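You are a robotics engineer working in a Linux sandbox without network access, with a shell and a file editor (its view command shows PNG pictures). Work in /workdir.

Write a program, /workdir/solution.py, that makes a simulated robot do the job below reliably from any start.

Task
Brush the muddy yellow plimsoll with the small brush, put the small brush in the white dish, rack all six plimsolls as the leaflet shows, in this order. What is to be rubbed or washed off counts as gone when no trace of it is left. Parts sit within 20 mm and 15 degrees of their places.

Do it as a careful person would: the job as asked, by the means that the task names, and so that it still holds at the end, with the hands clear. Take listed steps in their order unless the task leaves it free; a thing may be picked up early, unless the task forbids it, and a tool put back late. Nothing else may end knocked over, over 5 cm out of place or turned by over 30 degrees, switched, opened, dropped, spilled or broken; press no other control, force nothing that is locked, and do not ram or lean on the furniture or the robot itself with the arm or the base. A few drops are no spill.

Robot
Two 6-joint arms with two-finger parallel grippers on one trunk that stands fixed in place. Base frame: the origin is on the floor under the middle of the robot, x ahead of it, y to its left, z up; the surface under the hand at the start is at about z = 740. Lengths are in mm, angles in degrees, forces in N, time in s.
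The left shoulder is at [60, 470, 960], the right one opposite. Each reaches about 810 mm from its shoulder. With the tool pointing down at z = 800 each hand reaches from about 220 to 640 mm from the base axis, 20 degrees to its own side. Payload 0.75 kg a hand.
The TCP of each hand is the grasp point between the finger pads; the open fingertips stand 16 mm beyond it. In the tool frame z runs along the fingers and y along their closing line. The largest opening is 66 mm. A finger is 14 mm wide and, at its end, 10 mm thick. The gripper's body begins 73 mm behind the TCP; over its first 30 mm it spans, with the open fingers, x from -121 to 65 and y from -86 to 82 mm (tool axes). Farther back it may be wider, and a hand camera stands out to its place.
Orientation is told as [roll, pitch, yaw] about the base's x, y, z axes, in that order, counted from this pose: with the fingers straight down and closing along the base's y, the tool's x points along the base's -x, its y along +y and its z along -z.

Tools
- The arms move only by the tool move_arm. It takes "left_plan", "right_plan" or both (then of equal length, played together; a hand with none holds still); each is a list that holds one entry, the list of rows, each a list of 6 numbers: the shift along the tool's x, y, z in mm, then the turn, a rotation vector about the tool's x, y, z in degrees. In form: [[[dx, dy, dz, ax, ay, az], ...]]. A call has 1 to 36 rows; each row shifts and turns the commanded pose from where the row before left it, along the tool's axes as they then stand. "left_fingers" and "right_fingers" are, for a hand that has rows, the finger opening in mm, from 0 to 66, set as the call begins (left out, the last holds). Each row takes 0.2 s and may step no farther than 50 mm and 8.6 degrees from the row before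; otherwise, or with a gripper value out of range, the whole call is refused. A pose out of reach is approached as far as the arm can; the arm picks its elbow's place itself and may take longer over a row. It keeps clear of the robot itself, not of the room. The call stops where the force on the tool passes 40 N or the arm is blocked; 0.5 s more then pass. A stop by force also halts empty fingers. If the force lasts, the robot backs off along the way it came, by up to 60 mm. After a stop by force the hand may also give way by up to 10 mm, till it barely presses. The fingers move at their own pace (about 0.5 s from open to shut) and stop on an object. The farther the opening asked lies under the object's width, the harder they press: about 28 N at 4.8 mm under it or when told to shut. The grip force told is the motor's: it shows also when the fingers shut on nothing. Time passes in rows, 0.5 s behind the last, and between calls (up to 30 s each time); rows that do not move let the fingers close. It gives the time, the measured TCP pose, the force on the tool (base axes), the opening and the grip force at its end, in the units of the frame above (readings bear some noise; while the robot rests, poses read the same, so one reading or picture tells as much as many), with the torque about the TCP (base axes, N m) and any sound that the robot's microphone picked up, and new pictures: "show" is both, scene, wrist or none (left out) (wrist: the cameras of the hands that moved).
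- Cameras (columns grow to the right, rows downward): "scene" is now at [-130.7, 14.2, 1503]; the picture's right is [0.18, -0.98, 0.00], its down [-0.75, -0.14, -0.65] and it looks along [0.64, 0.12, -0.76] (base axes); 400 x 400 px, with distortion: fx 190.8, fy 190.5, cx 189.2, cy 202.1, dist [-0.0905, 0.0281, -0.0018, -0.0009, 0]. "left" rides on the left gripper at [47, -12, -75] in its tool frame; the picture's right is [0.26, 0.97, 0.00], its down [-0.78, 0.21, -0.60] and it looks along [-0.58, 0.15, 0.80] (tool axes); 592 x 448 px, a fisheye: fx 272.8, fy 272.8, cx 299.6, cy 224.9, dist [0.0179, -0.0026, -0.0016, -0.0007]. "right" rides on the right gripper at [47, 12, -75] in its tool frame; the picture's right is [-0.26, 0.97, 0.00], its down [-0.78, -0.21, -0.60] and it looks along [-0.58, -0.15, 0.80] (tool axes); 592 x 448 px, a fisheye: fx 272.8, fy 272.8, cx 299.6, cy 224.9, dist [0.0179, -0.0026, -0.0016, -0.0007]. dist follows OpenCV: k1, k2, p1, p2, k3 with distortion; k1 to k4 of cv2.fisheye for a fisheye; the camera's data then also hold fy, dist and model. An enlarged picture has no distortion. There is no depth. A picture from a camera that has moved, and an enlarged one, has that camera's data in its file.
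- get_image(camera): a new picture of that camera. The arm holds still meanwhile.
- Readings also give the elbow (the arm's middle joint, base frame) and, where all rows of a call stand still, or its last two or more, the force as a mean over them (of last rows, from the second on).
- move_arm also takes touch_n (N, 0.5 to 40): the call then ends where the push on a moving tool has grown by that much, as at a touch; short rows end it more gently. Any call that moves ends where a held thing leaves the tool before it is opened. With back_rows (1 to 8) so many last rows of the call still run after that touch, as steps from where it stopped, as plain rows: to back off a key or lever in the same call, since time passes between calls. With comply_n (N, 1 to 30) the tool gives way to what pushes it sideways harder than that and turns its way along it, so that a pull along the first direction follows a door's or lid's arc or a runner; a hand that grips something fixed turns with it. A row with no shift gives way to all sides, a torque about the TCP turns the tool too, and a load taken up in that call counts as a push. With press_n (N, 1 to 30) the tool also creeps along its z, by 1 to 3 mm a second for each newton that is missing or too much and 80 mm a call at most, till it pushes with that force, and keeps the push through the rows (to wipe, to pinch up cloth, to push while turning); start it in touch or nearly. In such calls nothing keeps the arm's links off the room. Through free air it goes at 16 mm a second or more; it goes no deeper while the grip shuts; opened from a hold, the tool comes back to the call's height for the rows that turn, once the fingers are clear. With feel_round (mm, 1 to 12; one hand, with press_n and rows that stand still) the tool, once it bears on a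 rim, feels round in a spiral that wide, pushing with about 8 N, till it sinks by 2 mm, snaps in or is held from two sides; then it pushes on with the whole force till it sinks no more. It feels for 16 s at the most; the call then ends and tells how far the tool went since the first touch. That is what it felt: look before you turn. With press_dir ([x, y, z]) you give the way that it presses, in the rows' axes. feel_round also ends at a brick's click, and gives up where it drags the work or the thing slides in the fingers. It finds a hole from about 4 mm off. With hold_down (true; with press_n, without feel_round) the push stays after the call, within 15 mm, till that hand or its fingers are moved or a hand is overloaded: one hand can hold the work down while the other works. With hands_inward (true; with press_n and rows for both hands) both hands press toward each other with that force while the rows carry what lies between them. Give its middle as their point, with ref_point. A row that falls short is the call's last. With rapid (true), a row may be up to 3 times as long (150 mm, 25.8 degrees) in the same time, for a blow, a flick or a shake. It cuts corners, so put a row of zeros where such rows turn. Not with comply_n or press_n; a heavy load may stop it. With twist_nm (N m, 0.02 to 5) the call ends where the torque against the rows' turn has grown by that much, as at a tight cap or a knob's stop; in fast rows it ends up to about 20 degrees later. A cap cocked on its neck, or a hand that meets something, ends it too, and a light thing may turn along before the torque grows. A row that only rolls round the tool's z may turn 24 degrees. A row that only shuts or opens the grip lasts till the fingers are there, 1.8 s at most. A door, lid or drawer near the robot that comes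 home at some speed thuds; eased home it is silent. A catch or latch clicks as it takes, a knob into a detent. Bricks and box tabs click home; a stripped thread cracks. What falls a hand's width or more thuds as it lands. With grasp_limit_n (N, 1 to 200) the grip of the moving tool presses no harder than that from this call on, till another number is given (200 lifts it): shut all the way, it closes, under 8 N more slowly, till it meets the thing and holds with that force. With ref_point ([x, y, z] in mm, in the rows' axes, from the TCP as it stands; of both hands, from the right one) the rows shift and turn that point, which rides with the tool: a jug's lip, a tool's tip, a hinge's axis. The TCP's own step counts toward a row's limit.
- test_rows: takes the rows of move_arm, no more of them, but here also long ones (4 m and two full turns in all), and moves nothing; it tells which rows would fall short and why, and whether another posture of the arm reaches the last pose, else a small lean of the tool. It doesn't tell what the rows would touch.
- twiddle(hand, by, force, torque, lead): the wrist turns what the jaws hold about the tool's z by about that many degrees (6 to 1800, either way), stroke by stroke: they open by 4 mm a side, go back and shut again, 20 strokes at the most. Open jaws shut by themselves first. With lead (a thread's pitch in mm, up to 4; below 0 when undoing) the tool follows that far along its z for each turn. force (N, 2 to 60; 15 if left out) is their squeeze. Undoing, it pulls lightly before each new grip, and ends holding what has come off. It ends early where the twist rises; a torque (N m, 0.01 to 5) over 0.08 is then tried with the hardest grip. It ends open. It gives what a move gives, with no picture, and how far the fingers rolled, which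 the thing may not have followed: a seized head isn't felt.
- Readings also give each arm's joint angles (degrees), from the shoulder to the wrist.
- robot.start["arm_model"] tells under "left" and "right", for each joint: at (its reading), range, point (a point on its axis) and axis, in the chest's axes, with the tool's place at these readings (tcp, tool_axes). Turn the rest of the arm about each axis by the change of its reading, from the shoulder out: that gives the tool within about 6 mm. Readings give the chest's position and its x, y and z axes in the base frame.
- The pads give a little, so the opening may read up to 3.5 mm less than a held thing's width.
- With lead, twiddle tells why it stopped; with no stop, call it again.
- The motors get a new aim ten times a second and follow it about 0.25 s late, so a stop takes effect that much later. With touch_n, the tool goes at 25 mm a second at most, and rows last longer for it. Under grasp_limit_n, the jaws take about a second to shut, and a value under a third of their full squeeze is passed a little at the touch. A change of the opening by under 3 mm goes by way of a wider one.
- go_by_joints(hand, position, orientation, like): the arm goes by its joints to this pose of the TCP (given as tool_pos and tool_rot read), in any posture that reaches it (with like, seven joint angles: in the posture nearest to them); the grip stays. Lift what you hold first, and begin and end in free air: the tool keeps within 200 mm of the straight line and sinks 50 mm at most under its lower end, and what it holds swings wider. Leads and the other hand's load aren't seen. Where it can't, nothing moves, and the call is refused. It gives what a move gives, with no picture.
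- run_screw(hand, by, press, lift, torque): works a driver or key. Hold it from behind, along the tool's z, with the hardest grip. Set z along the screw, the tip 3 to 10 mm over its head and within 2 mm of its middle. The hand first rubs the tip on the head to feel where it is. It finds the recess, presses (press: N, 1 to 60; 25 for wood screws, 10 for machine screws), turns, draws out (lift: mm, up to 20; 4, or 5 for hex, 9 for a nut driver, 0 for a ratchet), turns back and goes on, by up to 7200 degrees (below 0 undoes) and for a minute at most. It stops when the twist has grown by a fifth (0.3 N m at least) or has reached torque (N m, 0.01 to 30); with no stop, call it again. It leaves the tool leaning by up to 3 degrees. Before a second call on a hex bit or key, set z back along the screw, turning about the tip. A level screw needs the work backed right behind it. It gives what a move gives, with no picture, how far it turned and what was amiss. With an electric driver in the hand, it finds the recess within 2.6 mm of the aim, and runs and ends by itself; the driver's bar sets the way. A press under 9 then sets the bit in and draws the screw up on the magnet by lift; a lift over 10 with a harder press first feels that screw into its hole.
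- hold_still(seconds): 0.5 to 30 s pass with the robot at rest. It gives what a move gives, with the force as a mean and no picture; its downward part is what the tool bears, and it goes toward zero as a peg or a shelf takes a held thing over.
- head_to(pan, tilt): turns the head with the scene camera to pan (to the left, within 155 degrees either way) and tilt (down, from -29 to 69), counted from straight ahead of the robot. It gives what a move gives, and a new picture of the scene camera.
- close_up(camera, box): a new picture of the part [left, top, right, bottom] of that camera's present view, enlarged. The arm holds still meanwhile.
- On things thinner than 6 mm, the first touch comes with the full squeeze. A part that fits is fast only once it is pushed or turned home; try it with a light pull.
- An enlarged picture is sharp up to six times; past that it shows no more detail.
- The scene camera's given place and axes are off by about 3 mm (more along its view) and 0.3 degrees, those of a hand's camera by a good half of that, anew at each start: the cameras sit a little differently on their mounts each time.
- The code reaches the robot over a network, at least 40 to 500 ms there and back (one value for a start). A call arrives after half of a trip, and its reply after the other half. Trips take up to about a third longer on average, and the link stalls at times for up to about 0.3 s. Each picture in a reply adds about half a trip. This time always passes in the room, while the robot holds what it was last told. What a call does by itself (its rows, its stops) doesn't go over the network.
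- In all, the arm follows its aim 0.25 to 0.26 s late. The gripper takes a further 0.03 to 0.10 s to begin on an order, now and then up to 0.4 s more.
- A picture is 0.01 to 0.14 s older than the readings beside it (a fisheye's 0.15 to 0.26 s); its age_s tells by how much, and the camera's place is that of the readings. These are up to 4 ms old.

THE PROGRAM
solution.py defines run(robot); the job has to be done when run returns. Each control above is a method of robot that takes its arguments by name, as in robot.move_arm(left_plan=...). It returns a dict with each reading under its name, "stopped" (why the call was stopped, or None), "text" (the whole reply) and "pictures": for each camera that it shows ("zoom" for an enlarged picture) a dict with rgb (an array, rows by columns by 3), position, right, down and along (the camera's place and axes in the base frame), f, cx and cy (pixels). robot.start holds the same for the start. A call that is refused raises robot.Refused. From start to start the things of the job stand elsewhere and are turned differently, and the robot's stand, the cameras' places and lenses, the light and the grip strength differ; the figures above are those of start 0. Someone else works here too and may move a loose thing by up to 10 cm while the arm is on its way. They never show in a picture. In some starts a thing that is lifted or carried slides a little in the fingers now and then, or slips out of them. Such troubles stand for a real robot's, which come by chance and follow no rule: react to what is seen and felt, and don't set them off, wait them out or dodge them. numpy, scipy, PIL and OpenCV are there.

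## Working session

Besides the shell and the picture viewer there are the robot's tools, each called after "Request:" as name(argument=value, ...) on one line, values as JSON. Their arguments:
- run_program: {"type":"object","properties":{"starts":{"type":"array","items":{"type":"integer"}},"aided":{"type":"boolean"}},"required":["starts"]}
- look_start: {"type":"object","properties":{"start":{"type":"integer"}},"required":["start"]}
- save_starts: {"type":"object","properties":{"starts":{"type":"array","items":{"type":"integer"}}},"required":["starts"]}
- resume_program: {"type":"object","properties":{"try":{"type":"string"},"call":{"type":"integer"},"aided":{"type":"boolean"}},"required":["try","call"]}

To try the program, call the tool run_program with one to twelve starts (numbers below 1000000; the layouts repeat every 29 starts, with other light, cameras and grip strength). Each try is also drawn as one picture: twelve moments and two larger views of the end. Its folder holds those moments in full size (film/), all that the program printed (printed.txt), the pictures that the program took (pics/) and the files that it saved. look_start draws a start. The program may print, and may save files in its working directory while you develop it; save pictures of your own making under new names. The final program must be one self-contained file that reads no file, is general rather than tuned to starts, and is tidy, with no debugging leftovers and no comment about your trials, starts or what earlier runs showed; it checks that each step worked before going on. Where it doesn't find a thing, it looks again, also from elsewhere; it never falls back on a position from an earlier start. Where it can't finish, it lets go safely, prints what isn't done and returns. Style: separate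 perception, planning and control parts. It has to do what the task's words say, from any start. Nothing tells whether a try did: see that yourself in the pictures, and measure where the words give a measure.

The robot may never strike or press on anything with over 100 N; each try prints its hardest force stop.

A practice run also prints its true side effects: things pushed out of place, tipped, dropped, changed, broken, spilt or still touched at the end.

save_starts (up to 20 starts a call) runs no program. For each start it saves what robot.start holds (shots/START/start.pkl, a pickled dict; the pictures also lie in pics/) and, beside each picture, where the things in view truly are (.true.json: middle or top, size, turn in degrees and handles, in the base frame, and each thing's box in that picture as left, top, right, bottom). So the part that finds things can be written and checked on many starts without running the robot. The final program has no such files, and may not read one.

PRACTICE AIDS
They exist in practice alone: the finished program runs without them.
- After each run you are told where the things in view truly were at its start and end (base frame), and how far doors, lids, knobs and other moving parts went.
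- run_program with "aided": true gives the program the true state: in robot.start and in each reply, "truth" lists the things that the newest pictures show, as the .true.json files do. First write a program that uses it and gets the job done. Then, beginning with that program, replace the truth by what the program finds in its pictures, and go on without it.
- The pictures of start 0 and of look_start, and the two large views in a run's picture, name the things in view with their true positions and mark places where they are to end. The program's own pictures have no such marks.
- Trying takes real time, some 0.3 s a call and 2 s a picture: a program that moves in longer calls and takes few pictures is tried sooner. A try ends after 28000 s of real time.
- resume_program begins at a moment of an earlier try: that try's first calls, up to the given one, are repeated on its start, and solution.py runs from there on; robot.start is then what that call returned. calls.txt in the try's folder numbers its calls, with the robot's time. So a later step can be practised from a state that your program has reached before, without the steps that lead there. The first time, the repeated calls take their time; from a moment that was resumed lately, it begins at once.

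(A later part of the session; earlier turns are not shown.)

```bash
cd /workdir; wc -l src/*.py; cat src/p1_geometry.py src/p2_shapes.py
```

```text
   223 src/p1_geometry.py
   206 src/p2_shapes.py
   484 src/p3_perception.py
   399 src/p4a_planning.py
   217 src/p4b_pushing.py
   420 src/p5_control.py
   173 src/p6_job.py
  2122 total
"""Brush the muddy plimsoll, put the brush in the dish, rack the six plimsolls.

The file has five parts:
  geometry    frames, the arm's kinematics and the shapes of the things
  perception  fits those shapes to pictures, and calibrates the arms by doing so
  planning    chooses grasps, stopping places, paths and brush strokes
  control     moves the arms and checks each step
  the job     the steps of the task, in their order
Lengths are in mm, angles in degrees; a pose is a 4 x 4 matrix.
"""
import itertools
from contextlib import contextmanager
from dataclasses import dataclass, replace
from functools import partial, reduce

import cv2
import numpy as np
from numpy.lib.stride_tricks import sliding_window_view
from scipy import ndimage
from scipy.interpolate import PchipInterpolator, griddata
from scipy.spatial import ConvexHull
from scipy.spatial.transform import Rotation


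class Trouble(Exception):
    """A step did not work; the message says what was seen or felt."""


# =============================================================================
# Geometry: frames
# =============================================================================

X, Y, Z = 0, 1, 2
TABLE_Z = 740.0
HANDS = ("left", "right")


def other(hand):
    return HANDS[1 - HANDS.index(hand)]


def unit(v):
    return v / (np.linalg.norm(v, axis=-1, keepdims=True) + 1e-12)


def shift(x=0.0, y=0.0, z=0.0):
    pose = np.eye(4)
    pose[:3, 3] = x, y, z
    return pose


def turn(axis, degrees):
    c, s = np.cos(np.radians(degrees)), np.sin(np.radians(degrees))
    i, j = (axis + 1) % 3, (axis + 2) % 3
    pose = np.eye(4)
    pose[i, i], pose[i, j], pose[j, i], pose[j, j] = c, -s, s, c
    return pose


def flat(x, y, z, yaw):
    return shift(x, y, z) @ turn(Z, yaw)


def inverse(pose):
    out = np.eye(4)
    out[:3, :3] = pose[:3, :3].T
    out[:3, 3] = -pose[:3, :3].T @ pose[:3, 3]
    return out


def carry(pose, points):
    """The points of a frame, told in its parent frame."""
    return np.asarray(points, float) @ pose[:3, :3].T + pose[:3, 3]


def nudge(pose, step):
    """The pose shifted by step[:3] and turned about its origin by step[3:], in the parent's axes."""
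    out = pose.copy()
    out[:3, :3] = cv2.Rodrigues(np.radians(step[3:]))[0] @ pose[:3, :3]
    out[:3, 3] += step[:3]
    return out


def step_between(a, b):
    """The shift and rotation vector that lead from pose a to pose b, in a's axes."""
    between = inverse(a) @ b
    return np.r_[between[:3, 3], Rotation.from_matrix(between[:3, :3]).as_rotvec(degrees=True)]


def gap(a, b):
    """How far apart two poses are, in mm and in degrees."""
    step = step_between(a, b)
    return np.linalg.norm(step[:3]), np.linalg.norm(step[3:])


def blend(a, b, part):
    return a @ nudge(np.eye(4), step_between(a, b) * part)


def yaw_of(pose):
    return np.degrees(np.arctan2(pose[Y, X], pose[X, X]))


def tilt_of(pose):
    return np.degrees(np.arccos(np.clip(pose[Z, Z], -1, 1)))


def grid(xs, ys, zs):
    return np.array(list(itertools.product(xs, ys, zs)), float)


class Solid:
    """The convex hull of some points."""

    def __init__(self, points):
        hull = ConvexHull(points)
        self.corners = hull.points[hull.vertices]
        self.faces = np.unique(hull.equations.round(3), axis=0)
        self.triangles = hull.points[hull.simplices]
        self.middle = (self.corners.min(0) + self.corners.max(0)) / 2
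        self.radius = np.linalg.norm(self.corners - self.middle, axis=1).max()

    def distance(self, points):
        """A lower bound of each point's distance; negative inside."""
        return (points @ self.faces[:, :3].T + self.faces[:, 3]).max(-1)

    def hides(self, eye, points):
        """Whether the solid lies between the eye and each point."""
        height = self.faces[:, :3] @ eye + self.faces[:, 3]
        slope = (points - eye) @ self.faces[:, :3].T
        part = -height / np.where(slope == 0, 1e-9, slope)
        enter = np.where(slope < 0, part, 0).max(1)
        leave = np.where(slope >= 0, part, 0.99).min(1)
        return enter < np.minimum(leave, 0.99)

    def skin(self, spacing):
        """Points on the surface, about so far apart."""
        points = []
        for a, b, c in self.triangles:
            n = int(max(np.linalg.norm(e) for e in (a - b, b - c, c - a)) / spacing) + 1
            points += [a + (b - a) * i / n + (c - a) * j / n
                       for i in range(n + 1) for j in range(n + 1 - i)]
        points = np.array(points)
        first = np.unique((points / spacing).round(), axis=0, return_index=True)[1]
        return np.vstack([self.corners, points[first]])


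def box(xs, ys, zs):
    return Solid(grid(xs, ys, zs))


def compass(count):
    """Unit vectors evenly round the circle."""
    angle = np.linspace(0, 2 * np.pi, count, endpoint=False)
    return np.c_[np.cos(angle), np.sin(angle)]


def prism(outline, zs):
    return Solid([(x, y, z) for x, y in outline for z in zs])


# =============================================================================
# Geometry: the arms
# =============================================================================

SHOULDER = {"left": shift(60, 470, 960), "right": shift(60, -470, 960)}
MIRROR = {"left": -1.0, "right": 1.0}
UPPER_ARM, FOREARM, WRIST_TO_TCP, ELBOW_OFFSET = 305.8, 300.0, 199.8, 11.23
POINTING_DOWN = turn(Y, 180)
FULLY_OPEN = 66.0


def arm_frames(hand, joints):
    """The poses of the upper arm, the forearm and the tool at these six joint angles."""
    m = MIRROR[hand]
    upper = SHOULDER[hand] @ turn(Z, m * joints[0]) @ turn(Y, joints[1] + ELBOW_OFFSET)
    fore = upper @ shift(z=UPPER_ARM) @ turn(Y, joints[2] - ELBOW_OFFSET)
    wrist = fore @ shift(z=FOREARM) @ turn(Z, m * joints[3]) @ turn(Y, joints[4])
    return upper, fore, wrist @ turn(Z, m * joints[5]) @ shift(z=WRIST_TO_TCP)


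def tool_at(hand, joints):
    return arm_frames(hand, joints)[2]


def joints_for(hand, tool):
    """The elbow-up joint angles that give this tool pose, or None beyond reach."""
    wrist = tool[:3, 3] - tool[:3, Z] * WRIST_TO_TCP - SHOULDER[hand][:3, 3]
    far = np.linalg.norm(wrist)
    bend = (far ** 2 - UPPER_ARM ** 2 - FOREARM ** 2) / (2 * UPPER_ARM * FOREARM)
    if abs(bend) > 1:
        return None
    rise = np.arccos((UPPER_ARM ** 2 + far ** 2 - FOREARM ** 2) / (2 * UPPER_ARM * far))
    swing, upper, bend = np.degrees([np.arctan2(wrist[Y], wrist[X]),
                                     np.arccos(wrist[Z] / far) - rise, np.arccos(bend)])
    rest = (turn(Z, swing) @ turn(Y, upper + bend)).T[:3, :3] @ tool[:3, :3]
    roll, pitch, spin = np.degrees([np.arctan2(rest[Y, Z], rest[X, Z]),
                                    np.arccos(np.clip(rest[Z, Z], -1, 1)),
                                    np.arctan2(rest[Z, Y], -rest[Z, X])])
    m = MIRROR[hand]
    return np.array([m * swing, upper - ELBOW_OFFSET, bend + ELBOW_OFFSET, m * roll, pitch, m * spin])


FINGER_CORNERS = np.array([(x, y, z) for x, z, thick in (
    (10, 16, 6), (-4, 16, 6), (28, -42, 25), (30, -70, 27), (-26, -52, 23), (-24, -70, 27))
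    for y in (0, thick)], float)
FINGERS = {side: Solid(FINGER_CORNERS * (1, side, 1)) for side in (1, -1)}
HAND_BODY = (box((-40, 32), (-86, 86), (-125, -70)), box((-121, -30), (-26, 26), (-125, -66)),
             box((30, 66), (-26, 26), (-110, -68)), box((-35, 35), (-35, 35), (-235, -125)))
ARM_LINK = box((-40, 40), (-40, 40), (-30, 330))
STAND = box((-300, 180), (-800, 800), (0, 840))     # the robot keeps its hands out of this
FINGER_SKIN = {side: solid.skin(7) for side, solid in FINGERS.items()}
BODY_SKIN = np.vstack([solid.skin(22) for solid in HAND_BODY])


def finger_solids(tool, opening):
    return [(tool @ shift(y=side * opening / 2), solid) for side, solid in FINGERS.items()]


def finger_points(opening):
    return np.vstack([skin + (0, side * opening / 2, 0) for side, skin in FINGER_SKIN.items()])


# =============================================================================
# Geometry: the things
#
# Each shape has its origin on the surface that it stands on, and gives
#   solids   convex parts, for clearance and for what hides what
#   marks    (tint, weight, points): the tints expected on it and around it
#   edges()  (tint, points, outward, along): where a tint ends, seen from an eye
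# What is carried also gives its skin, its width between the fingers, and
#   holds    (cost, point): where the TCP may take it
# =============================================================================

def skyline(points, normals, eye, axes=(0, 1)):
    """The places where a gridded surface turns away from the eye."""
    facing = (normals * unit(eye - points)).sum(-1)
    both, found = np.concatenate([points, normals], -1), []
    for axis in axes:
        f, b = np.moveaxis(facing, axis, 0), np.moveaxis(both, axis, 0)
        turns = f[:-1] * f[1:] < 0
        part = (f[:-1][turns] / (f[:-1][turns] - f[1:][turns]))[:, None]
        found.append(b[:-1][turns] * (1 - part) + b[1:][turns] * part)
    found = np.vstack(found)
    return found[:, :3], found[:, 3:], np.cross(found[:, 3:], eye - found[:, :3])


def oval(half_x, half_y, z, count=20):
    ring = compass(count)
    return np.c_[np.sign(ring) * np.abs(ring) ** 0.6 * (half_x, half_y), np.full(count, z)]


class Plimsoll:
    """Toe towards +x; side is 1 for a left shoe and -1 for a right one."""

    # x, inner y, outer y, top of the sole, top of the upper, lean, and two fullness exponents
    SECTIONS = np.array([
        [-73.6, -1.7, 4.2, 15.4, 42.7, -0.5, 0.51, 0.81],
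        [-71.6, -9.3, 11.0, 15.4, 45.4, -0.3, 0.47, 0.83],
        [-66.0, -15.4, 16.7, 15.0, 45.1, 0.0, 0.41, 0.84],
        [-56.0, -19.0, 20.2, 14.0, 42.9, -0.1, 0.41, 0.81],
        [-42.0, -18.6, 20.8, 13.2, 41.2, -0.7, 0.45, 0.74],
        [-26.0, -16.4, 21.1, 12.8, 45.8, -2.0, 0.56, 0.74],
        [-12.0, -15.4, 21.8, 12.8, 43.3, -1.5, 0.61, 0.69],
        [2.0, -18.3, 24.0, 13.0, 34.6, -0.4, 0.67, 0.55],
        [18.0, -23.2, 25.8, 12.6, 33.7, -0.6, 0.72, 0.60],
        [34.0, -25.4, 24.8, 12.2, 32.3, -0.2, 0.77, 0.69],
        [46.0, -26.1, 22.9, 12.3, 30.1, -0.2, 0.80, 0.74],
        [55.6, -24.7, 18.7, 12.4, 26.4, 0.1, 0.82, 0.75],
        [64.0, -20.5, 13.0, 12.6, 23.5, 0.0, 0.85, 0.75],
        [71.0, -14.0, 6.0, 13.0, 19.5, 0.0, 0.85, 0.75],
        [75.0, -6.0, -2.0, 13.0, 14.5, 0.0, 0.85, 0.75]])
    CANVAS_END, TOE_MIDDLE = 11, np.array([52.0, 0, 28])
    yaws = np.arange(-180, 180, 10)
    width = 39.0

    def __init__(self, colour, side):
        self.colour, self.side = colour, side
        self.canvas, self.normals, lengthwise, across = self.surface(0, self.CANVAS_END, 34, 25)
        self.hems = [(np.s_[:, 0], -across, lengthwise), (np.s_[:, -1], across, lengthwise),
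                     (np.s_[-1, :], lengthwise, across)]
        whole = self.surface(0, len(self.SECTIONS) - 1, len(self.SECTIONS), 7)[0]
        self.solids = [Solid(np.vstack([part.reshape(-1, 3), part[:, [0, -1]].reshape(-1, 3) * (1, 1, 0)]))
                       for part in (whole[[0, 2, 3, 5, 6]], whole[[6, 8, 10, 12, 14]])]
        self.uppers = [Solid(whole[rows].reshape(-1, 3)) for rows in ([0, 2, 3, 5, 6], [6, 7], [7, 8, 10, 11])]
        self.skin = np.vstack([solid.skin(14) for solid in self.solids])
        self.toe = self.surface(8, 14, 30, 41)[0].reshape(-1, 3)
        self.holds = [(cost, (x, side * y, 24)) for cost, x, y in ((0, -25, 2.3), (0.2, -38, 1.4), (0.6, -50, 0.8))]
        self.anchor = colour, np.array([25.0, 0, 30])
        self.marks = [(colour, 1.0, self.canvas[2::3, 4:21:4].reshape(-1, 3)),
                      ("white", 0.3, grid((61, 67), np.array([-12, -4, 4]) * side, [22])),
                      (colour, -0.8, oval(90, 42, 25))]

    def surface(self, first, last, rows, columns):
        """Points, normals and both tangents of the upper between two of its sections."""
        loft = PchipInterpolator(np.arange(len(self.SECTIONS)), self.SECTIONS)
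        x, inner, outer, sole, top, lean, a, b = loft(np.linspace(first, last, rows)).T[..., None]
        even = np.linspace(0, np.pi, columns)
        angle = even / 2 + np.pi * (1 - np.cos(even)) / 4
        c, rise = np.cos(angle), np.abs(np.sin(angle)) ** b
        y = (inner + outer) / 2 + (outer - inner) / 2 * np.sign(c) * np.abs(c) ** a + lean * rise
        points = np.stack([x + 0 * y, self.side * y, sole + (top - sole) * rise], -1)
        lengthwise, across = np.gradient(points, axis=(0, 1))
        return points, unit(np.cross(across, lengthwise)) * self.side, lengthwise, across

    def edges(self, eye):
        parts = [skyline(self.canvas, self.normals, eye)]
        facing = (self.normals * unit(eye - self.canvas)).sum(-1)
        for hem, outward, along in self.hems:
            parts.append([a[hem][facing[hem] > 0.1] for a in (self.canvas, outward, along)])
        points, outward, along = (np.vstack(a) for a in zip(*parts))
        past = eye + 5 * (points + 2 * unit(outward) - eye)
        inner = np.any([part.hides(eye, past) for part in self.uppers], axis=0)
        laces = (abs(points[:, Y]) < 11) & (points[:, Z] > 30) & (abs(points[:, X] + 20) < 42)
        return [(self.colour, *(a[~inner & ~laces] for a in (points, outward, along)))]


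def toe_shift(before, after):
    """How far a shoe's toe has moved between two of its poses."""
    return np.linalg.norm(carry(after, Plimsoll.TOE_MIDDLE) - carry(before, Plimsoll.TOE_MIDDLE))


class Slab:
    """A block of one tint with rounded corners and edges: the brush's back, the dish's rim."""

    yaws = np.arange(-90, 90, 10)

    def __init__(self, tint, half_x, half_y, corner, low, high, fillet):
        self.tint, self.size = tint, np.array([half_x, half_y, high])
        centres = np.array([(1, 1), (-1, 1), (-1, -1), (1, -1), (1, 1)]) * (half_x - corner, half_y - corner)
        ring = []
        for k, (a, b) in enumerate(zip(centres, centres[1:])):
            ring += [(*a, 90 * k + angle) for angle in (0, 30, 60, 90)]
            parts = np.linspace(0, 1, int(np.linalg.norm(b - a) / 4))[1:-1]
            ring += [(*(a + (b - a) * part), 90 * k + 90) for part in parts]
        x, y, bearing = np.array(ring).T[..., None]
        bearing, rise = np.radians(bearing), np.radians([-90, -60, -30, -1, 1, 30, 60, 90])
        self.normals = np.stack(np.broadcast_arrays(
            np.cos(bearing) * np.cos(rise), np.sin(bearing) * np.cos(rise), np.sin(rise)), -1)
        self.points = fillet * self.normals + np.stack(np.broadcast_arrays(
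            x + (corner - fillet) * np.cos(bearing), y + (corner - fillet) * np.sin(bearing),
            np.where(rise > 0, high - fillet, low + fillet)), -1)
        self.solids = [box((-half_x, half_x), (-half_y, half_y), (0, high))]
        self.skin = self.solids[0].skin(12)
        self.width = 2 * half_y
        self.holds = [((x / 24) ** 2, (x, 0, 24)) for x in (0, -15, 15, -30, 30, -40, 40)]
        self.anchor = tint, np.array([0, 0, high])
        self.marks = [(tint, 1.0, oval(half_x - 7, half_y - 6, high, 36)),
                      (tint, -0.9, oval(half_x + 16, half_y + 14, high, 28))]

    def edges(self, eye):
        return [(self.tint, *skyline(self.points, self.normals, eye, axes=(1,)))]


class Rack:
    """Four bars along y; the front rail, at -x, bears a red, a yellow and a blue strip."""

    BARS_X, BAR_Z, BAR_RADIUS = (-54.4, -16.2, 22.0, 57.4), 58.3, 5.0
    STRIP_X, STRIP_Z, STRIP_HALF = -78.0, (34.7, 56.9), 73.3
    STRIP_Y = {"red": 165.0, "yellow": 0.0, "blue": -165.0}
    HALF_DEPTH, HALF_WIDTH, PAIR_HALF = 74.0, 255.3, 36.5
    TOP = BAR_Z + BAR_RADIUS
    yaws = np.arange(-30, 31, 2)

    def __init__(self):
        self.solids = [Solid([(x + a, y, self.BAR_Z + b) for a, b in compass(8) * 5.2 for y in (-250, 250)])
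                       for x in self.BARS_X]
        self.solids.append(box((self.STRIP_X, -72), (-250, 250), (33, 59)))
        for y in (-self.HALF_WIDTH, self.HALF_WIDTH):
            self.solids.append(box((-70, 70), (y - 7.5, y + 7.5), (43, 64)))
            self.solids += [prism(compass(8) * radius + (x, y), (0, height))
                            for x in (-self.HALF_DEPTH, self.HALF_DEPTH) for radius, height in ((10.5, 69), (13.5, 7))]
        self.anchor = "yellow", np.array([self.STRIP_X, 0, 46])
        self.marks = [(colour, 1.0, grid([self.STRIP_X], y + np.linspace(-66, 66, 12), [46]))
                      for colour, y in self.STRIP_Y.items()]
        self.marks.append(("steel", 1.0, grid(self.BARS_X, np.linspace(-220, 220, 7), [self.BAR_Z])))

    def edges(self, eye):
        bars = grid(self.BARS_X, np.linspace(-230, 230, 21), [self.BAR_Z])
        out = unit(np.cross(eye - bars, (0, 1, 0)))
        out = np.vstack([out, -out])
        found = [("steel", np.vstack([bars, bars]) + out * self.BAR_RADIUS, out, 0 * out + (0, 1, 0))]
        for colour, y in self.STRIP_Y.items():
            if unit(eye - (self.STRIP_X, y, 46))[X] < -0.15:
                long = grid([self.STRIP_X], y + np.linspace(-66, 66, 10), self.STRIP_Z)
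                short = grid([self.STRIP_X], (y - self.STRIP_HALF, y + self.STRIP_HALF), np.linspace(39, 53, 6))
                outward = np.vstack([(long - (0, 0, 46)) * (0, 0, 1), (short - (0, y, 0)) * (0, 1, 0)])
                found.append((colour, np.vstack([long, short]), outward, np.cross(outward, (1, 0, 0))))
        return found

    def place_of(self, shoe):
        """Where the leaflet shows a shoe: over its colour's strip, heel to the front, left shoe at left."""
        return shift(0, self.STRIP_Y[shoe.colour] + shoe.side * self.PAIR_HALF, self.TOP)


class Leaflet:
    """A card that leans back towards +x from its lower edge."""

    HALF_WIDTH, UP = 210.0, np.array([134.0, 0, 265])
    yaws = np.arange(-24, 25, 4)

    def __init__(self):
        self.solids = [Solid([(x, y, z) for x, z in ((0, 0), (134, 265), (193, 0)) for y in (-210, 210)])]
        self.anchor = "white", self.at([0.96], [-60])[0]
        self.marks = [("white", 1.0, np.vstack([self.at([0.96], np.linspace(-190, 0, 8)),
                                                self.at(np.linspace(0.5, 0.9, 5), (-202, 202))])),
                      ("white", -1.0, np.vstack([self.at([1.05], np.linspace(-190, 190, 8)),
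                                                 self.at(np.linspace(0.5, 0.9, 5), (-224, 224))]))]

    def at(self, heights, ys):
        return np.array([self.UP * h + (0, y, 0) for h in heights for y in ys])

    def edges(self, eye):
        top = self.at([1], np.linspace(-200, 200, 20))
        sides = self.at(np.linspace(0.05, 0.95, 14), (-self.HALF_WIDTH, self.HALF_WIDTH))
        outward = np.vstack([0 * top + self.UP, sides * (0, 1, 0)])
        return [("white", np.vstack([top, sides]), outward, np.cross(outward, np.cross(self.UP, (0, 1, 0))))]


BRUSH = Slab("wood", 52.5, 18.3, 8.4, 16.6, 31.5, 3.5)
DISH = Slab("white", 77.0, 45.5, 17.5, 10.0, 16.8, 1.6)
RACK = Rack()
LEAFLET = Leaflet()
DISH_FLOOR = 4.0
COLOURS = ("red", "yellow", "blue")     # in the order of the leaflet's steps
PLIMSOLLS = {f"{word} {colour} plimsoll": Plimsoll(colour, side)
             for colour in COLOURS for word, side in (("left", 1), ("right", -1))}
```

```bash
cd /workdir; cat src/p3_perception.py
```

```text
# =============================================================================
# Perception: pictures
# =============================================================================

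TABLE_COLOUR = np.array([100.0, 79.0, 65.0])
TABLE_TOP = grid(np.arange(200, 600, 9), np.arange(-400, 620, 9), [TABLE_Z])


def ramp(value, low, high):
    return np.clip((value - low) / (high - low), 0, 1).astype(np.float32)


def tints_of(rgb, table):
    """How much each pixel looks like each material, from 0 to 1, with the table's colour as white balance."""
    gain = TABLE_COLOUR / (table + 1)
    gain = np.clip(gain / gain[1], 0.87, 1.15) * np.clip(gain[1], 0.8, 1.3)
    r, g, b = np.moveaxis((cv2.GaussianBlur(rgb.astype(np.float32), (0, 0), 0.7) + 1) * gain, -1, 0)
    value = np.maximum(np.maximum(r, g), b) + 25
    hue = (g - b) / np.maximum(r - b, 1)
    return {"red": ramp((r - np.maximum(g, b)) / value, 0.22, 0.58) * ramp(hue, 0.42, 0.3),
            "yellow": ramp((np.minimum(r, g) - b) / value, 0.15, 0.6),
            "blue": ramp((b - np.maximum(r, g)) / value, 0, 0.33),
            "steel": ramp((g - r) / value, -0.13, 0.02) * ramp(g, 0, 110),
            "wood": ramp((r - b) / value, 0.33, 0.5) * ramp(abs(hue - 0.44), 0.24, 0.14),
            "white": ramp(np.minimum(np.minimum(r, g), b), 90, 160)}


def sample(image, pixels, outside=0):
    """An image's values at any array of pixel positions."""
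    flat_pixels = pixels.reshape(-1, 2).astype(np.float32)
    padded = np.pad(flat_pixels, ((0, -len(flat_pixels) % 512 + 512), (0, 0))).reshape(-1, 512, 2)
    values = cv2.remap(image, padded, None, cv2.INTER_LINEAR, borderValue=outside)
    return values.reshape(-1, *image.shape[2:])[:len(flat_pixels)].reshape(pixels.shape[:-1] + image.shape[2:])


def pose_read(reply, hand):
    pose = shift(*reply[f"{hand}_tool_pos"])
    pose[:3, :3] = Rotation.from_euler("xyz", reply[f"{hand}_tool_rot"], degrees=True).as_matrix()
    return pose @ POINTING_DOWN


class Stance:
    """What the motors of one arm read."""

    def __init__(self, reply, hand):
        self.tool = pose_read(reply, hand)
        self.opening = float(reply[f"{hand}_gripper_width"])
        self.force = np.array(reply[f"{hand}_ft_force"], float)
        self.joints = np.delete(np.array(reply[f"{hand}_joint angles"], float), 2)
        finer = joints_for(hand, self.tool)
        if finer is not None and abs(finer - self.joints).max() < 0.5:
            self.joints = finer
        self.remainder = inverse(tool_at(hand, self.joints)) @ self.tool


class View:
    """One picture, its lens, and how the arms stood when it was taken."""

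    def __init__(self, camera, picture, stances):
        self.camera, self.rgb, self.stances = camera, picture["rgb"], dict(stances)
        self.pose = shift(*picture["position"])
        self.pose[:3, :3] = np.array([picture["right"], picture["down"], picture["along"]]).T
        self.focal = np.array([picture["f"], picture.get("fy", picture["f"])])
        self.centre = np.array([picture["cx"], picture["cy"]])
        self.fisheye = picture.get("model") == "fisheye"
        self.distortion = picture.get("dist")
        self.tints, self.covered = None, None

    def pixels(self, points):
        """Where points, told in the camera's frame, show in the picture."""
        xy, depth, k = points[..., :2], points[..., 2:], self.distortion
        if self.fisheye:
            off = np.linalg.norm(xy, axis=-1, keepdims=True) + 1e-9
            angle = np.arctan2(off, depth)
            return xy / off * angle * np.polyval([*k[3::-1], 1], angle ** 2) * self.focal + self.centre
        xy = xy / np.maximum(depth, 1e-3)
        if k is not None:
            xy = xy * np.polyval([k[1], k[0], 1], (xy ** 2).sum(-1, keepdims=True))
        return xy * self.focal + self.centre

    def cover(self, parts):
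        """Blank out the robot's own parts, given as (pose in the camera's frame, solid)."""
        mask = np.zeros(self.rgb.shape[:2], np.uint8)
        for pose, solid in parts:
            corners = carry(pose, solid.corners)
            points = np.vstack([corners, (corners[:, None] / 2 + corners / 2).reshape(-1, 3)])
            points = points[unit(points)[:, Z] > (0.0 if self.fisheye else 0.3)]
            if len(points) > 2:
                outline = cv2.convexHull(np.clip(self.pixels(points), -9000, 9000).astype(np.int32))
                cv2.fillConvexPoly(mask, outline, 1)
        if self.fisheye:
            rows, columns = np.indices(mask.shape)
            mask[np.hypot(columns - self.centre[X], rows - self.centre[Y]) > 1.06 * self.focal[X]] = 1
        self.covered = cv2.dilate(mask, np.ones((7, 7))).astype(np.float32)

    def find_edges(self, tint, points, outward, along, radius):
        """Seek the fall of a tint across expected edges: (in sight, found, pixels, directions)."""
        at = self.pixels(points)
        tangent = unit(self.pixels(points + unit(along) / 2) - at)
        normal = tangent[:, ::-1] * (-1, 1)
        normal *= np.sign((normal * (self.pixels(points + unit(outward) / 2) - at)).sum(1))[:, None]
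        steps = np.arange(-radius - 3, radius + 4)
        line = at[:, None] + normal[:, None] * steps[:, None]
        value, covered = sample(self.tints[tint], line), sample(self.covered, line, 1) > 0
        fall = (value[:, 1:-5] / 2 + value[:, 2:-4] - value[:, 4:-2] - value[:, 5:-1] / 2) / 1.5
        fall[covered[:, 1:-5] | covered[:, 5:-1]] = 0
        steps = steps[3:-3]
        best = np.clip(np.argmax(fall * (1 - 0.4 * (steps / radius) ** 2), 1), 1, len(steps) - 2)
        before, peak, after = (fall[np.arange(len(at)), best + k] for k in (-1, 0, 1))
        offset = steps[best] + np.clip((before - after) / 2 / np.minimum(before - 2 * peak + after, -1e-6), -1, 1)
        in_sight = ~covered[:, radius + 1:radius + 6].any(1)
        return in_sight, in_sight & (peak > 0.25), at + normal * offset[:, None], normal

    def score(self, marks, poses):
        """How well the picture bears out a shape's marks, for each of many poses in the camera's frame."""
        total = 0
        for tint, weight, points in marks:
            placed = np.einsum("nij,mj->nmi", poses[:, :3, :3], points) + poses[:, None, :3, 3]
            total = total + weight * sample(self.tints[tint], self.pixels(placed)).mean(1)
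        return total


# =============================================================================
# Perception: the model of the room
# =============================================================================

@dataclass
class Thing:
    name: str
    shape: object
    anchor: np.ndarray      # rough pose, in the base frame or, while held, in the tool's
    hand: str = None        # the hand that holds it
    loose: bool = False     # it has slid or swung so far that it may fall


@dataclass
class Fit:
    """The outcome of fitting the model to a picture."""
    values: np.ndarray
    spread: np.ndarray
    counts: dict            # per thing: outline points found, and expected in sight

    def share(self, name):
        found, expected = self.counts.get(name, (0, 0))
        return found / max(expected, 1)

    def shows(self, name, least=0.55, points=22):
        return self.counts.get(name, (0, 0))[0] >= points and self.share(name) > least

    def lacks(self, name):
        return self.counts.get(name, (0, 0))[1] >= 40 and self.share(name) < 0.4


class World:
    """A Kalman filter over the things' poses, the scene camera's mount and the arms' errors.

    An arm has 18 values: joint offsets, the pose of its shoulder and of its camera's mount.
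    """

    ARM_SPREAD = [1, 0.7, 0.7, 3, 3, 2] + [9, 6, 4, 0.5, 0.5, 0.5] + [1.7, 1.7, 1.5, 0.2, 0.2, 0.2]
    SCENE_SPREAD = [3, 3, 5, 0.35, 0.35, 0.35]
    JITTER = [0.5, 0.5, 0.5, 0.12, 0.12, 0.12]
    UNKNOWN, FOUND, LET_GO = [15, 15, 0.4, 0.3, 0.3, 12], [4, 4, 0.6, 0.5, 0.5, 4], [4, 4, 2, 1, 1, 4]
    IN_HAND, NUDGED, SHOVED = [5, 1.5, 5, 3, 8, 3], [2.5, 2.5, 0, 0, 0, 2.5], [7, 7, 0, 0, 0, 6]
    DRIFT, SLIDE = [0.3, 0.3, 0, 0, 0, 0.3], [2, 0.3, 2, 0.7, 4, 0.7]

    def __init__(self):
        self.values, self.spread = np.zeros(0), np.zeros((0, 0))
        self.slots, self.things, self.stances = {}, {}, {}
        self.ground, self.mounts, self.last_seen = None, {}, {}
        self.reset("jitter", self.JITTER)
        self.reset("scene", self.SCENE_SPREAD)
        for hand in HANDS:
            self.reset(hand, self.ARM_SPREAD)

    def reset(self, name, spread):
        if name not in self.slots:
            self.slots[name] = np.arange(len(spread)) + len(self.values)
            self.values, self.spread = np.pad(self.values, (0, len(spread))), np.pad(self.spread, (0, len(spread)))
        slot = self.slots[name]
        self.values[slot] = self.spread[slot] = self.spread[:, slot] = 0
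        self.spread[slot, slot] = np.square(spread)

    def put(self, name, shape, anchor, spread, hand=None):
        self.things[name] = Thing(name, shape, anchor, hand)
        self.reset(name, spread)

    def note_ground(self):
        """The table, which stands square to the robot, is known to reach as far as things stand on it."""
        corners = np.vstack([carry(pose, solid.corners) for pose, solid in self.solids(self.things)])
        self.ground = box(*np.c_[corners.min(0), corners.max(0)][:2], (0, 2 * TABLE_Z))

    @contextmanager
    def supposing(self, name, pose):
        """Let a thing stand elsewhere for a moment, to plan ahead."""
        thing, values = self.things[name], self.values.copy()
        self.things[name], self.values[self.slots[name]] = Thing(name, thing.shape, pose), 0
        try:
            yield
        finally:
            self.things[name], self.values = thing, values

    def loosen(self, name, spread):
        """The thing may have moved by about so much."""
        self.spread[self.slots[name], self.slots[name]] += np.square(spread)

    def forget(self, name):
        self.last_seen[name] = self.pose(name)[:3, 3]
        del self.things[name]

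    def held_by(self, hand):
        return next((name for name, thing in self.things.items() if thing.hand == hand), None)

    # ---- poses

    def shoulder_error(self, hand, values):
        return nudge(SHOULDER[hand], values[self.slots[hand]][6:12]) @ inverse(SHOULDER[hand])

    def tool_for(self, hand, joints, values=None):
        """Where the tool truly is when the joints read so."""
        values = self.values if values is None else values
        return self.shoulder_error(hand, values) @ tool_at(hand, joints + values[self.slots[hand]][:6])

    def joints_for(self, hand, tool):
        """What the joints have to read for the tool to be truly there, or None."""
        joints = joints_for(hand, inverse(self.shoulder_error(hand, self.values)) @ tool)
        return None if joints is None else joints - self.values[self.slots[hand]][:6]

    def tool(self, hand, stances=None, values=None):
        stance = (stances or self.stances)[hand]
        return self.tool_for(hand, stance.joints, values) @ stance.remainder

    def grip(self, name, values=None):
        """A thing's pose in its parent frame: the tool's while held, else the base's."""
        return nudge(self.things[name].anchor, (self.values if values is None else values)[self.slots[name]])

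    def pose(self, name, stances=None, values=None):
        hand, pose = self.things[name].hand, self.grip(name, values)
        return self.tool(hand, stances, values) @ pose if hand else pose

    def camera(self, view, values=None):
        values = self.values if values is None else values
        pose = view.pose
        if view.camera in HANDS:
            mount = inverse(view.stances[view.camera].tool) @ pose
            pose = self.tool(view.camera, view.stances, values) @ nudge(mount, values[self.slots[view.camera]][12:])
        else:
            pose = pose @ nudge(np.eye(4), values[self.slots["scene"]])
        return nudge(pose, values[self.slots["jitter"]])

    def solids(self, names, stances=None, values=None):
        poses = {name: self.pose(name, stances, values) for name in names}
        return [(poses[name], solid) for name in names for solid in self.things[name].shape.solids]

    def arm_solids(self, hand, stances=None):
        stance, tool = (stances or self.stances)[hand], self.tool(hand, stances)
        return (finger_solids(tool, stance.opening) + [(tool, solid) for solid in HAND_BODY]
                + [(link, ARM_LINK) for link in arm_frames(hand, stance.joints)[:2]])

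    def view(self, camera, picture):
        view = View(camera, picture, self.stances)
        self.reset("jitter", self.JITTER)
        parts = []
        for hand in HANDS:
            solids = self.arm_solids(hand)
            parts += solids[:len(FINGERS)] if hand == camera else solids
        to_camera = inverse(self.camera(view))
        view.cover([(to_camera @ pose, solid) for pose, solid in parts])
        view.tints = tints_of(view.rgb, self.table_colour(view))
        return view

    def table_colour(self, view):
        """The colour of the bare table in a picture."""
        camera = self.camera(view)
        points = TABLE_TOP[(TABLE_TOP - camera[:3, 3]) @ camera[:3, Z] > 0]
        points = points[sample(view.covered, view.pixels(carry(inverse(camera), points)), 1) == 0]
        points = points[::len(points) // 600 + 1]
        for pose, solid in self.solids(self.things, view.stances):
            points = points[~solid.hides(carry(inverse(pose), camera[:3, 3]), carry(inverse(pose), points))]
        if len(points) < 12:
            return TABLE_COLOUR
        return np.median(sample(view.rgb, view.pixels(carry(inverse(camera), points))), axis=0)

    # ---- fitting

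    def seen_from(self, view, names, values):
        to_camera = inverse(self.camera(view, values))
        return np.array([to_camera @ self.pose(name, view.stances, values) for name in names])

    def match(self, view, name, values, radius, solids):
        """A thing's outline points with the edges found for them, and how many should be in sight."""
        local = self.seen_from(view, [name], values)[0]
        pose, eye = self.pose(name, view.stances, values), self.camera(view, values)[:3, 3]
        rows, expected = [], 0
        for tint, points, outward, along in self.things[name].shape.edges(inverse(local)[:3, 3]):
            in_sight, found, pixels, normals = view.find_edges(
                tint, carry(local, points), outward @ local[:3, :3].T, along @ local[:3, :3].T, radius)
            placed = carry(pose, points)
            for back, solid in solids:
                if in_sight.any():
                    in_sight[in_sight] = ~solid.hides(carry(back, eye), carry(back, placed[in_sight]))
            rows.append(np.c_[points, pixels, normals][found & in_sight])
            expected += int(in_sight.sum())
        return np.vstack(rows), expected

    def fit(self, view, names, radii, start=None):
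        """Fit the cameras' errors and the named things to the picture's edges; changes nothing."""
        values = self.values.copy() if start is None else start
        prior = np.linalg.inv(self.spread)
        arms = {view.camera} | {self.things[name].hand for name in names} - {None}
        free = np.concatenate([self.slots[key] for key in ("jitter", *arms, *names)])
        for radius in radii:
            solids = {name: [(inverse(pose), solid) for pose, solid in self.solids([name], view.stances, values)]
                      for name in self.things}
            matches = [self.match(view, name, values, radius,
                                  [s for key in solids if key != name for s in solids[key]]) for name in names]
            rows = np.vstack([found for found, _ in matches])
            owner = np.repeat(np.arange(len(names)), [len(found) for found, _ in matches])
            points, pixels, normals = np.c_[rows[:, :3], np.ones(len(rows))], rows[:, 3:5], rows[:, 5:]
            poses = self.seen_from(view, names, values)
            changes = np.array([self.seen_from(view, names, values + 0.01 * (np.arange(len(values)) == k)) - poses
                                for k in free]) / 0.01
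            local = np.einsum("nij,nj->ni", poses[owner, :3], points)
            at = view.pixels(local)
            slope = np.stack([((view.pixels(local + 0.01 * e) - at) * normals).sum(1) / 0.01 for e in np.eye(3)], 1)
            jacobian = np.zeros((len(rows), len(values)))
            jacobian[:, free] = np.einsum("ni,knij,nj->nk", slope, changes[:, owner, :3], points)
            grain = np.hypot(1.0, 0.6 * view.focal[X] / np.linalg.norm(local, axis=1))
            misses, step = ((at - pixels) * normals).sum(1), np.zeros(len(values))
            for _ in range(4):
                left = misses + jacobian @ step
                weight = 1 / (1 + (left / (grain * radius / 4)) ** 2) / (2.5 * grain) ** 2
                information = prior + jacobian.T @ (jacobian * weight[:, None])
                step = -np.linalg.solve(information, jacobian.T @ (weight * misses) + prior @ (values - self.values))
            values = values + step
        good = abs(misses + jacobian @ step) < 1.3 * grain
        counts = {name: (int(good[owner == k].sum()), matches[k][1]) for k, name in enumerate(names)}
        return Fit(values, np.linalg.inv(information), counts)

    def accept(self, fit):
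        self.values, self.spread = fit.values, (fit.spread + fit.spread.T) / 2

    def observe(self, view, radii=(10, 7, 5, 4), start=None):
        """Take in a picture; things that it does not bear out are left as they were."""
        for name, thing in self.things.items():
            if thing.shape is not RACK:
                self.loosen(name, self.SLIDE if thing.hand else self.DRIFT)
        first = self.fit(view, list(self.things), radii, start)
        sound = [name for name in self.things if first.share(name) > 0.45]
        if sound:
            values = first.values.copy()
            for name in set(self.things) - set(sound):
                values[self.slots[name]] = self.values[self.slots[name]]
            second = self.fit(view, sound, radii[-2:], values)
            if sum(second.counts[name][0] for name in sound) >= 40:
                self.accept(second)
            first.counts.update(second.counts)
        return first

    def calibrate(self, view):
        """Take in a hand's picture while its camera may still be degrees off; tells if that worked."""
        names = [name for name, thing in self.things.items() if thing.shape is not LEAFLET]
        camera, angles = self.camera(view), np.arange(-10, 10.1, 1.25)
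        turns = [np.r_[0, 0, 0, camera[:3, :3] @ (a, b, c)] for a in angles for b in angles for c in (-4, 0, 4)]
        to_camera = np.array([inverse(nudge(camera, step)) for step in turns])
        scores = sum(view.score(self.things[name].shape.marks, to_camera @ self.pose(name, view.stances))
                     for name in names)
        start = self.values.copy()
        start[self.slots["jitter"]] = turns[np.argmax(scores)]
        trial = self.fit(view, names, (18, 14, 10, 7, 5, 4), start)
        found, expected = np.sum(list(trial.counts.values()), axis=0)
        if found < 150 or found < 0.55 * expected:
            return False
        self.observe(view, (5, 4), trial.values)
        return True

    # ---- searching

    def guesses(self, view, name, shape, rest, count=5):
        """The likeliest poses of a shape that lies as `rest` does, in the free room on that level."""
        tint, anchor = shape.anchor[0], carry(rest, shape.anchor[1])
        camera = self.camera(view)
        to_camera = inverse(camera)
        xs, ys = np.meshgrid(np.arange(120, 1000, 6.0), np.arange(-700, 850, 6.0))
        spots = np.c_[xs.ravel(), ys.ravel(), np.full(xs.size, anchor[Z])]
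        strength = sample(cv2.dilate(view.tints[tint], np.ones((3, 3))), view.pixels(carry(to_camera, spots)))
        spots = spots[(strength > 0.45) & (unit(camera[:3, 3] - spots)[:, Z] > 0.4)]
        spots = spots[::len(spots) // 3000 + 1]
        poses, scores = [], []
        for yaw in shape.yaws if len(spots) else ():
            turned = np.tile(turn(Z, yaw) @ rest, (len(spots), 1, 1))
            turned[:, :3, 3] += spots - carry(turn(Z, yaw), anchor)
            poses.append(turned)
            scores.append(view.score(shape.marks, to_camera @ turned))
        if not poses:
            return []
        poses, scores, best = np.concatenate(poses), np.concatenate(scores), []
        for _ in range(12 * count):
            pose = poses[np.argmax(scores)]
            if len(best) == count or scores.max() < 0.15:
                break
            free = self.vacant(name, shape, pose, 12)
            best += [pose] * free
            near = np.linalg.norm(poses[:, :3, 3] - pose[:3, 3], axis=1) < (25 if free else 10)
            scores[near & (poses[:, :3, X] @ pose[:3, X] > 0.5)] = 0
        return best

    def try_at(self, view, name, shape, pose, spread=UNKNOWN, hand=None):
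        """The pose that a thing settles to from a guess, and its Fit; changes nothing."""
        saved = self.values.copy(), self.spread.copy(), dict(self.slots), dict(self.things)
        self.put(name, shape, pose, spread, hand)
        fit = self.fit(view, [name], (14, 10, 7, 5, 4))
        pose = self.grip(name, fit.values)
        self.values, self.spread, self.slots, self.things = saved
        return pose, fit

    def over_rack(self, pose):
        return "rack" in self.things and (
            abs((inverse(self.pose("rack")) @ pose)[:2, 3]) < (RACK.HALF_DEPTH + 10, RACK.HALF_WIDTH + 10)).all()

    def vacant(self, name, shape, pose, overlap):
        """Whether a thing can rest there: not in mid-air, and not where another known thing is."""
        if pose[Z, 3] > TABLE_Z + RACK.TOP / 2 + 10 and not self.over_rack(pose):
            return False
        points = carry(pose, np.vstack([np.vstack([solid.middle, solid.corners]) for solid in shape.solids]))
        others = [key for key in self.things if key != name and {key, name} != {"brush", "dish"}]
        return all(solid.distance(carry(inverse(place), points)).min() > -overlap
                   for place, solid in self.solids(others))

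    def search(self, view, name, shape, rests, least):
        """Seek a thing all over a picture; enters it if that share of its outline is borne out."""
        best = None
        for rest in rests:
            for guess in self.guesses(view, name, shape, rest):
                pose, fit = self.try_at(view, name, shape, guess)
                if fit.shows(name, least, 32) and self.vacant(name, shape, pose, 7):
                    best, least = pose, fit.share(name)
        if best is not None:
            self.put(name, shape, best, self.FOUND)
            self.accept(self.fit(view, [name], (5, 4)))
        return best is not None

    def search_near(self, view, name, least):
        """Seek a thing that has slid or swung between the fingers, or has been shoved along the table."""
        thing, grip, best = self.things[name], self.grip(name), None
        if thing.hand:
            moves = grid(np.arange(-30, 31, 6), (-6, 0, 6, 12), np.arange(-84, 85, 7))
            poses = np.array([shift(x, 0, z) @ turn(Y, swing) @ grip for x, z, swing in moves])
            parent, spread = self.tool(thing.hand), self.IN_HAND
        else:
            moves = grid(np.arange(-42, 43, 6), np.arange(-42, 43, 6), np.arange(-40, 41, 8))
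            poses = np.array([shift(x, y) @ grip @ turn(Z, yaw) for x, y, yaw in moves])
            parent, spread = np.eye(4), self.FOUND
        scores = view.score(thing.shape.marks, inverse(self.camera(view)) @ parent @ poses)
        for _ in range(6):
            k = np.argmax(scores)
            scores[np.linalg.norm(moves - moves[k], axis=1) < 13] = -np.inf
            pose, fit = self.try_at(view, name, thing.shape, poses[k], spread, thing.hand)
            if fit.shows(name, least):
                best, least = pose, fit.share(name)
        if best is not None:
            self.put(name, thing.shape, best, spread, thing.hand)
        return best is not None

    def follow(self, view, name):
        """Take in a picture, and seek a thing round about if it fits poorly where it was thought to be."""
        fit = self.observe(view)
        if fit.share(name) < 0.74 and self.search_near(view, name, max(fit.share(name) + 0.13, 0.62)):
            fit = self.observe(view)
        return fit

    # ---- mud

    def mud(self, view, name):
        """How blotchy a shoe's white toe cap is, beyond smooth shading: 1 can just be told from clean."""
        shoe = self.things[name].shape
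        x, y = np.meshgrid(np.arange(52, 72, 0.25), np.arange(-22, 22, 0.25))
        points = np.stack([x, y, griddata(shoe.toe[:, :2], shoe.toe[:, Z], (x, y), fill_value=13)], -1)
        toe = sample(view.rgb[..., 1], view.pixels(carry(self.seen_from(view, [name], self.values)[0], points)))
        cap = (x > 58) & (np.hypot(x - 54, y + 3 * shoe.side) < 13)
        light, x, y = np.log(cv2.GaussianBlur(toe.astype(np.float32), (0, 0), 2.5) + 4)[cap], x[cap] - 60, y[cap]
        shading = np.c_[np.ones_like(x), x, y, x * x, x * y, y * y]
        return np.std(light - shading @ np.linalg.lstsq(shading, light, rcond=None)[0]) / 0.022
```

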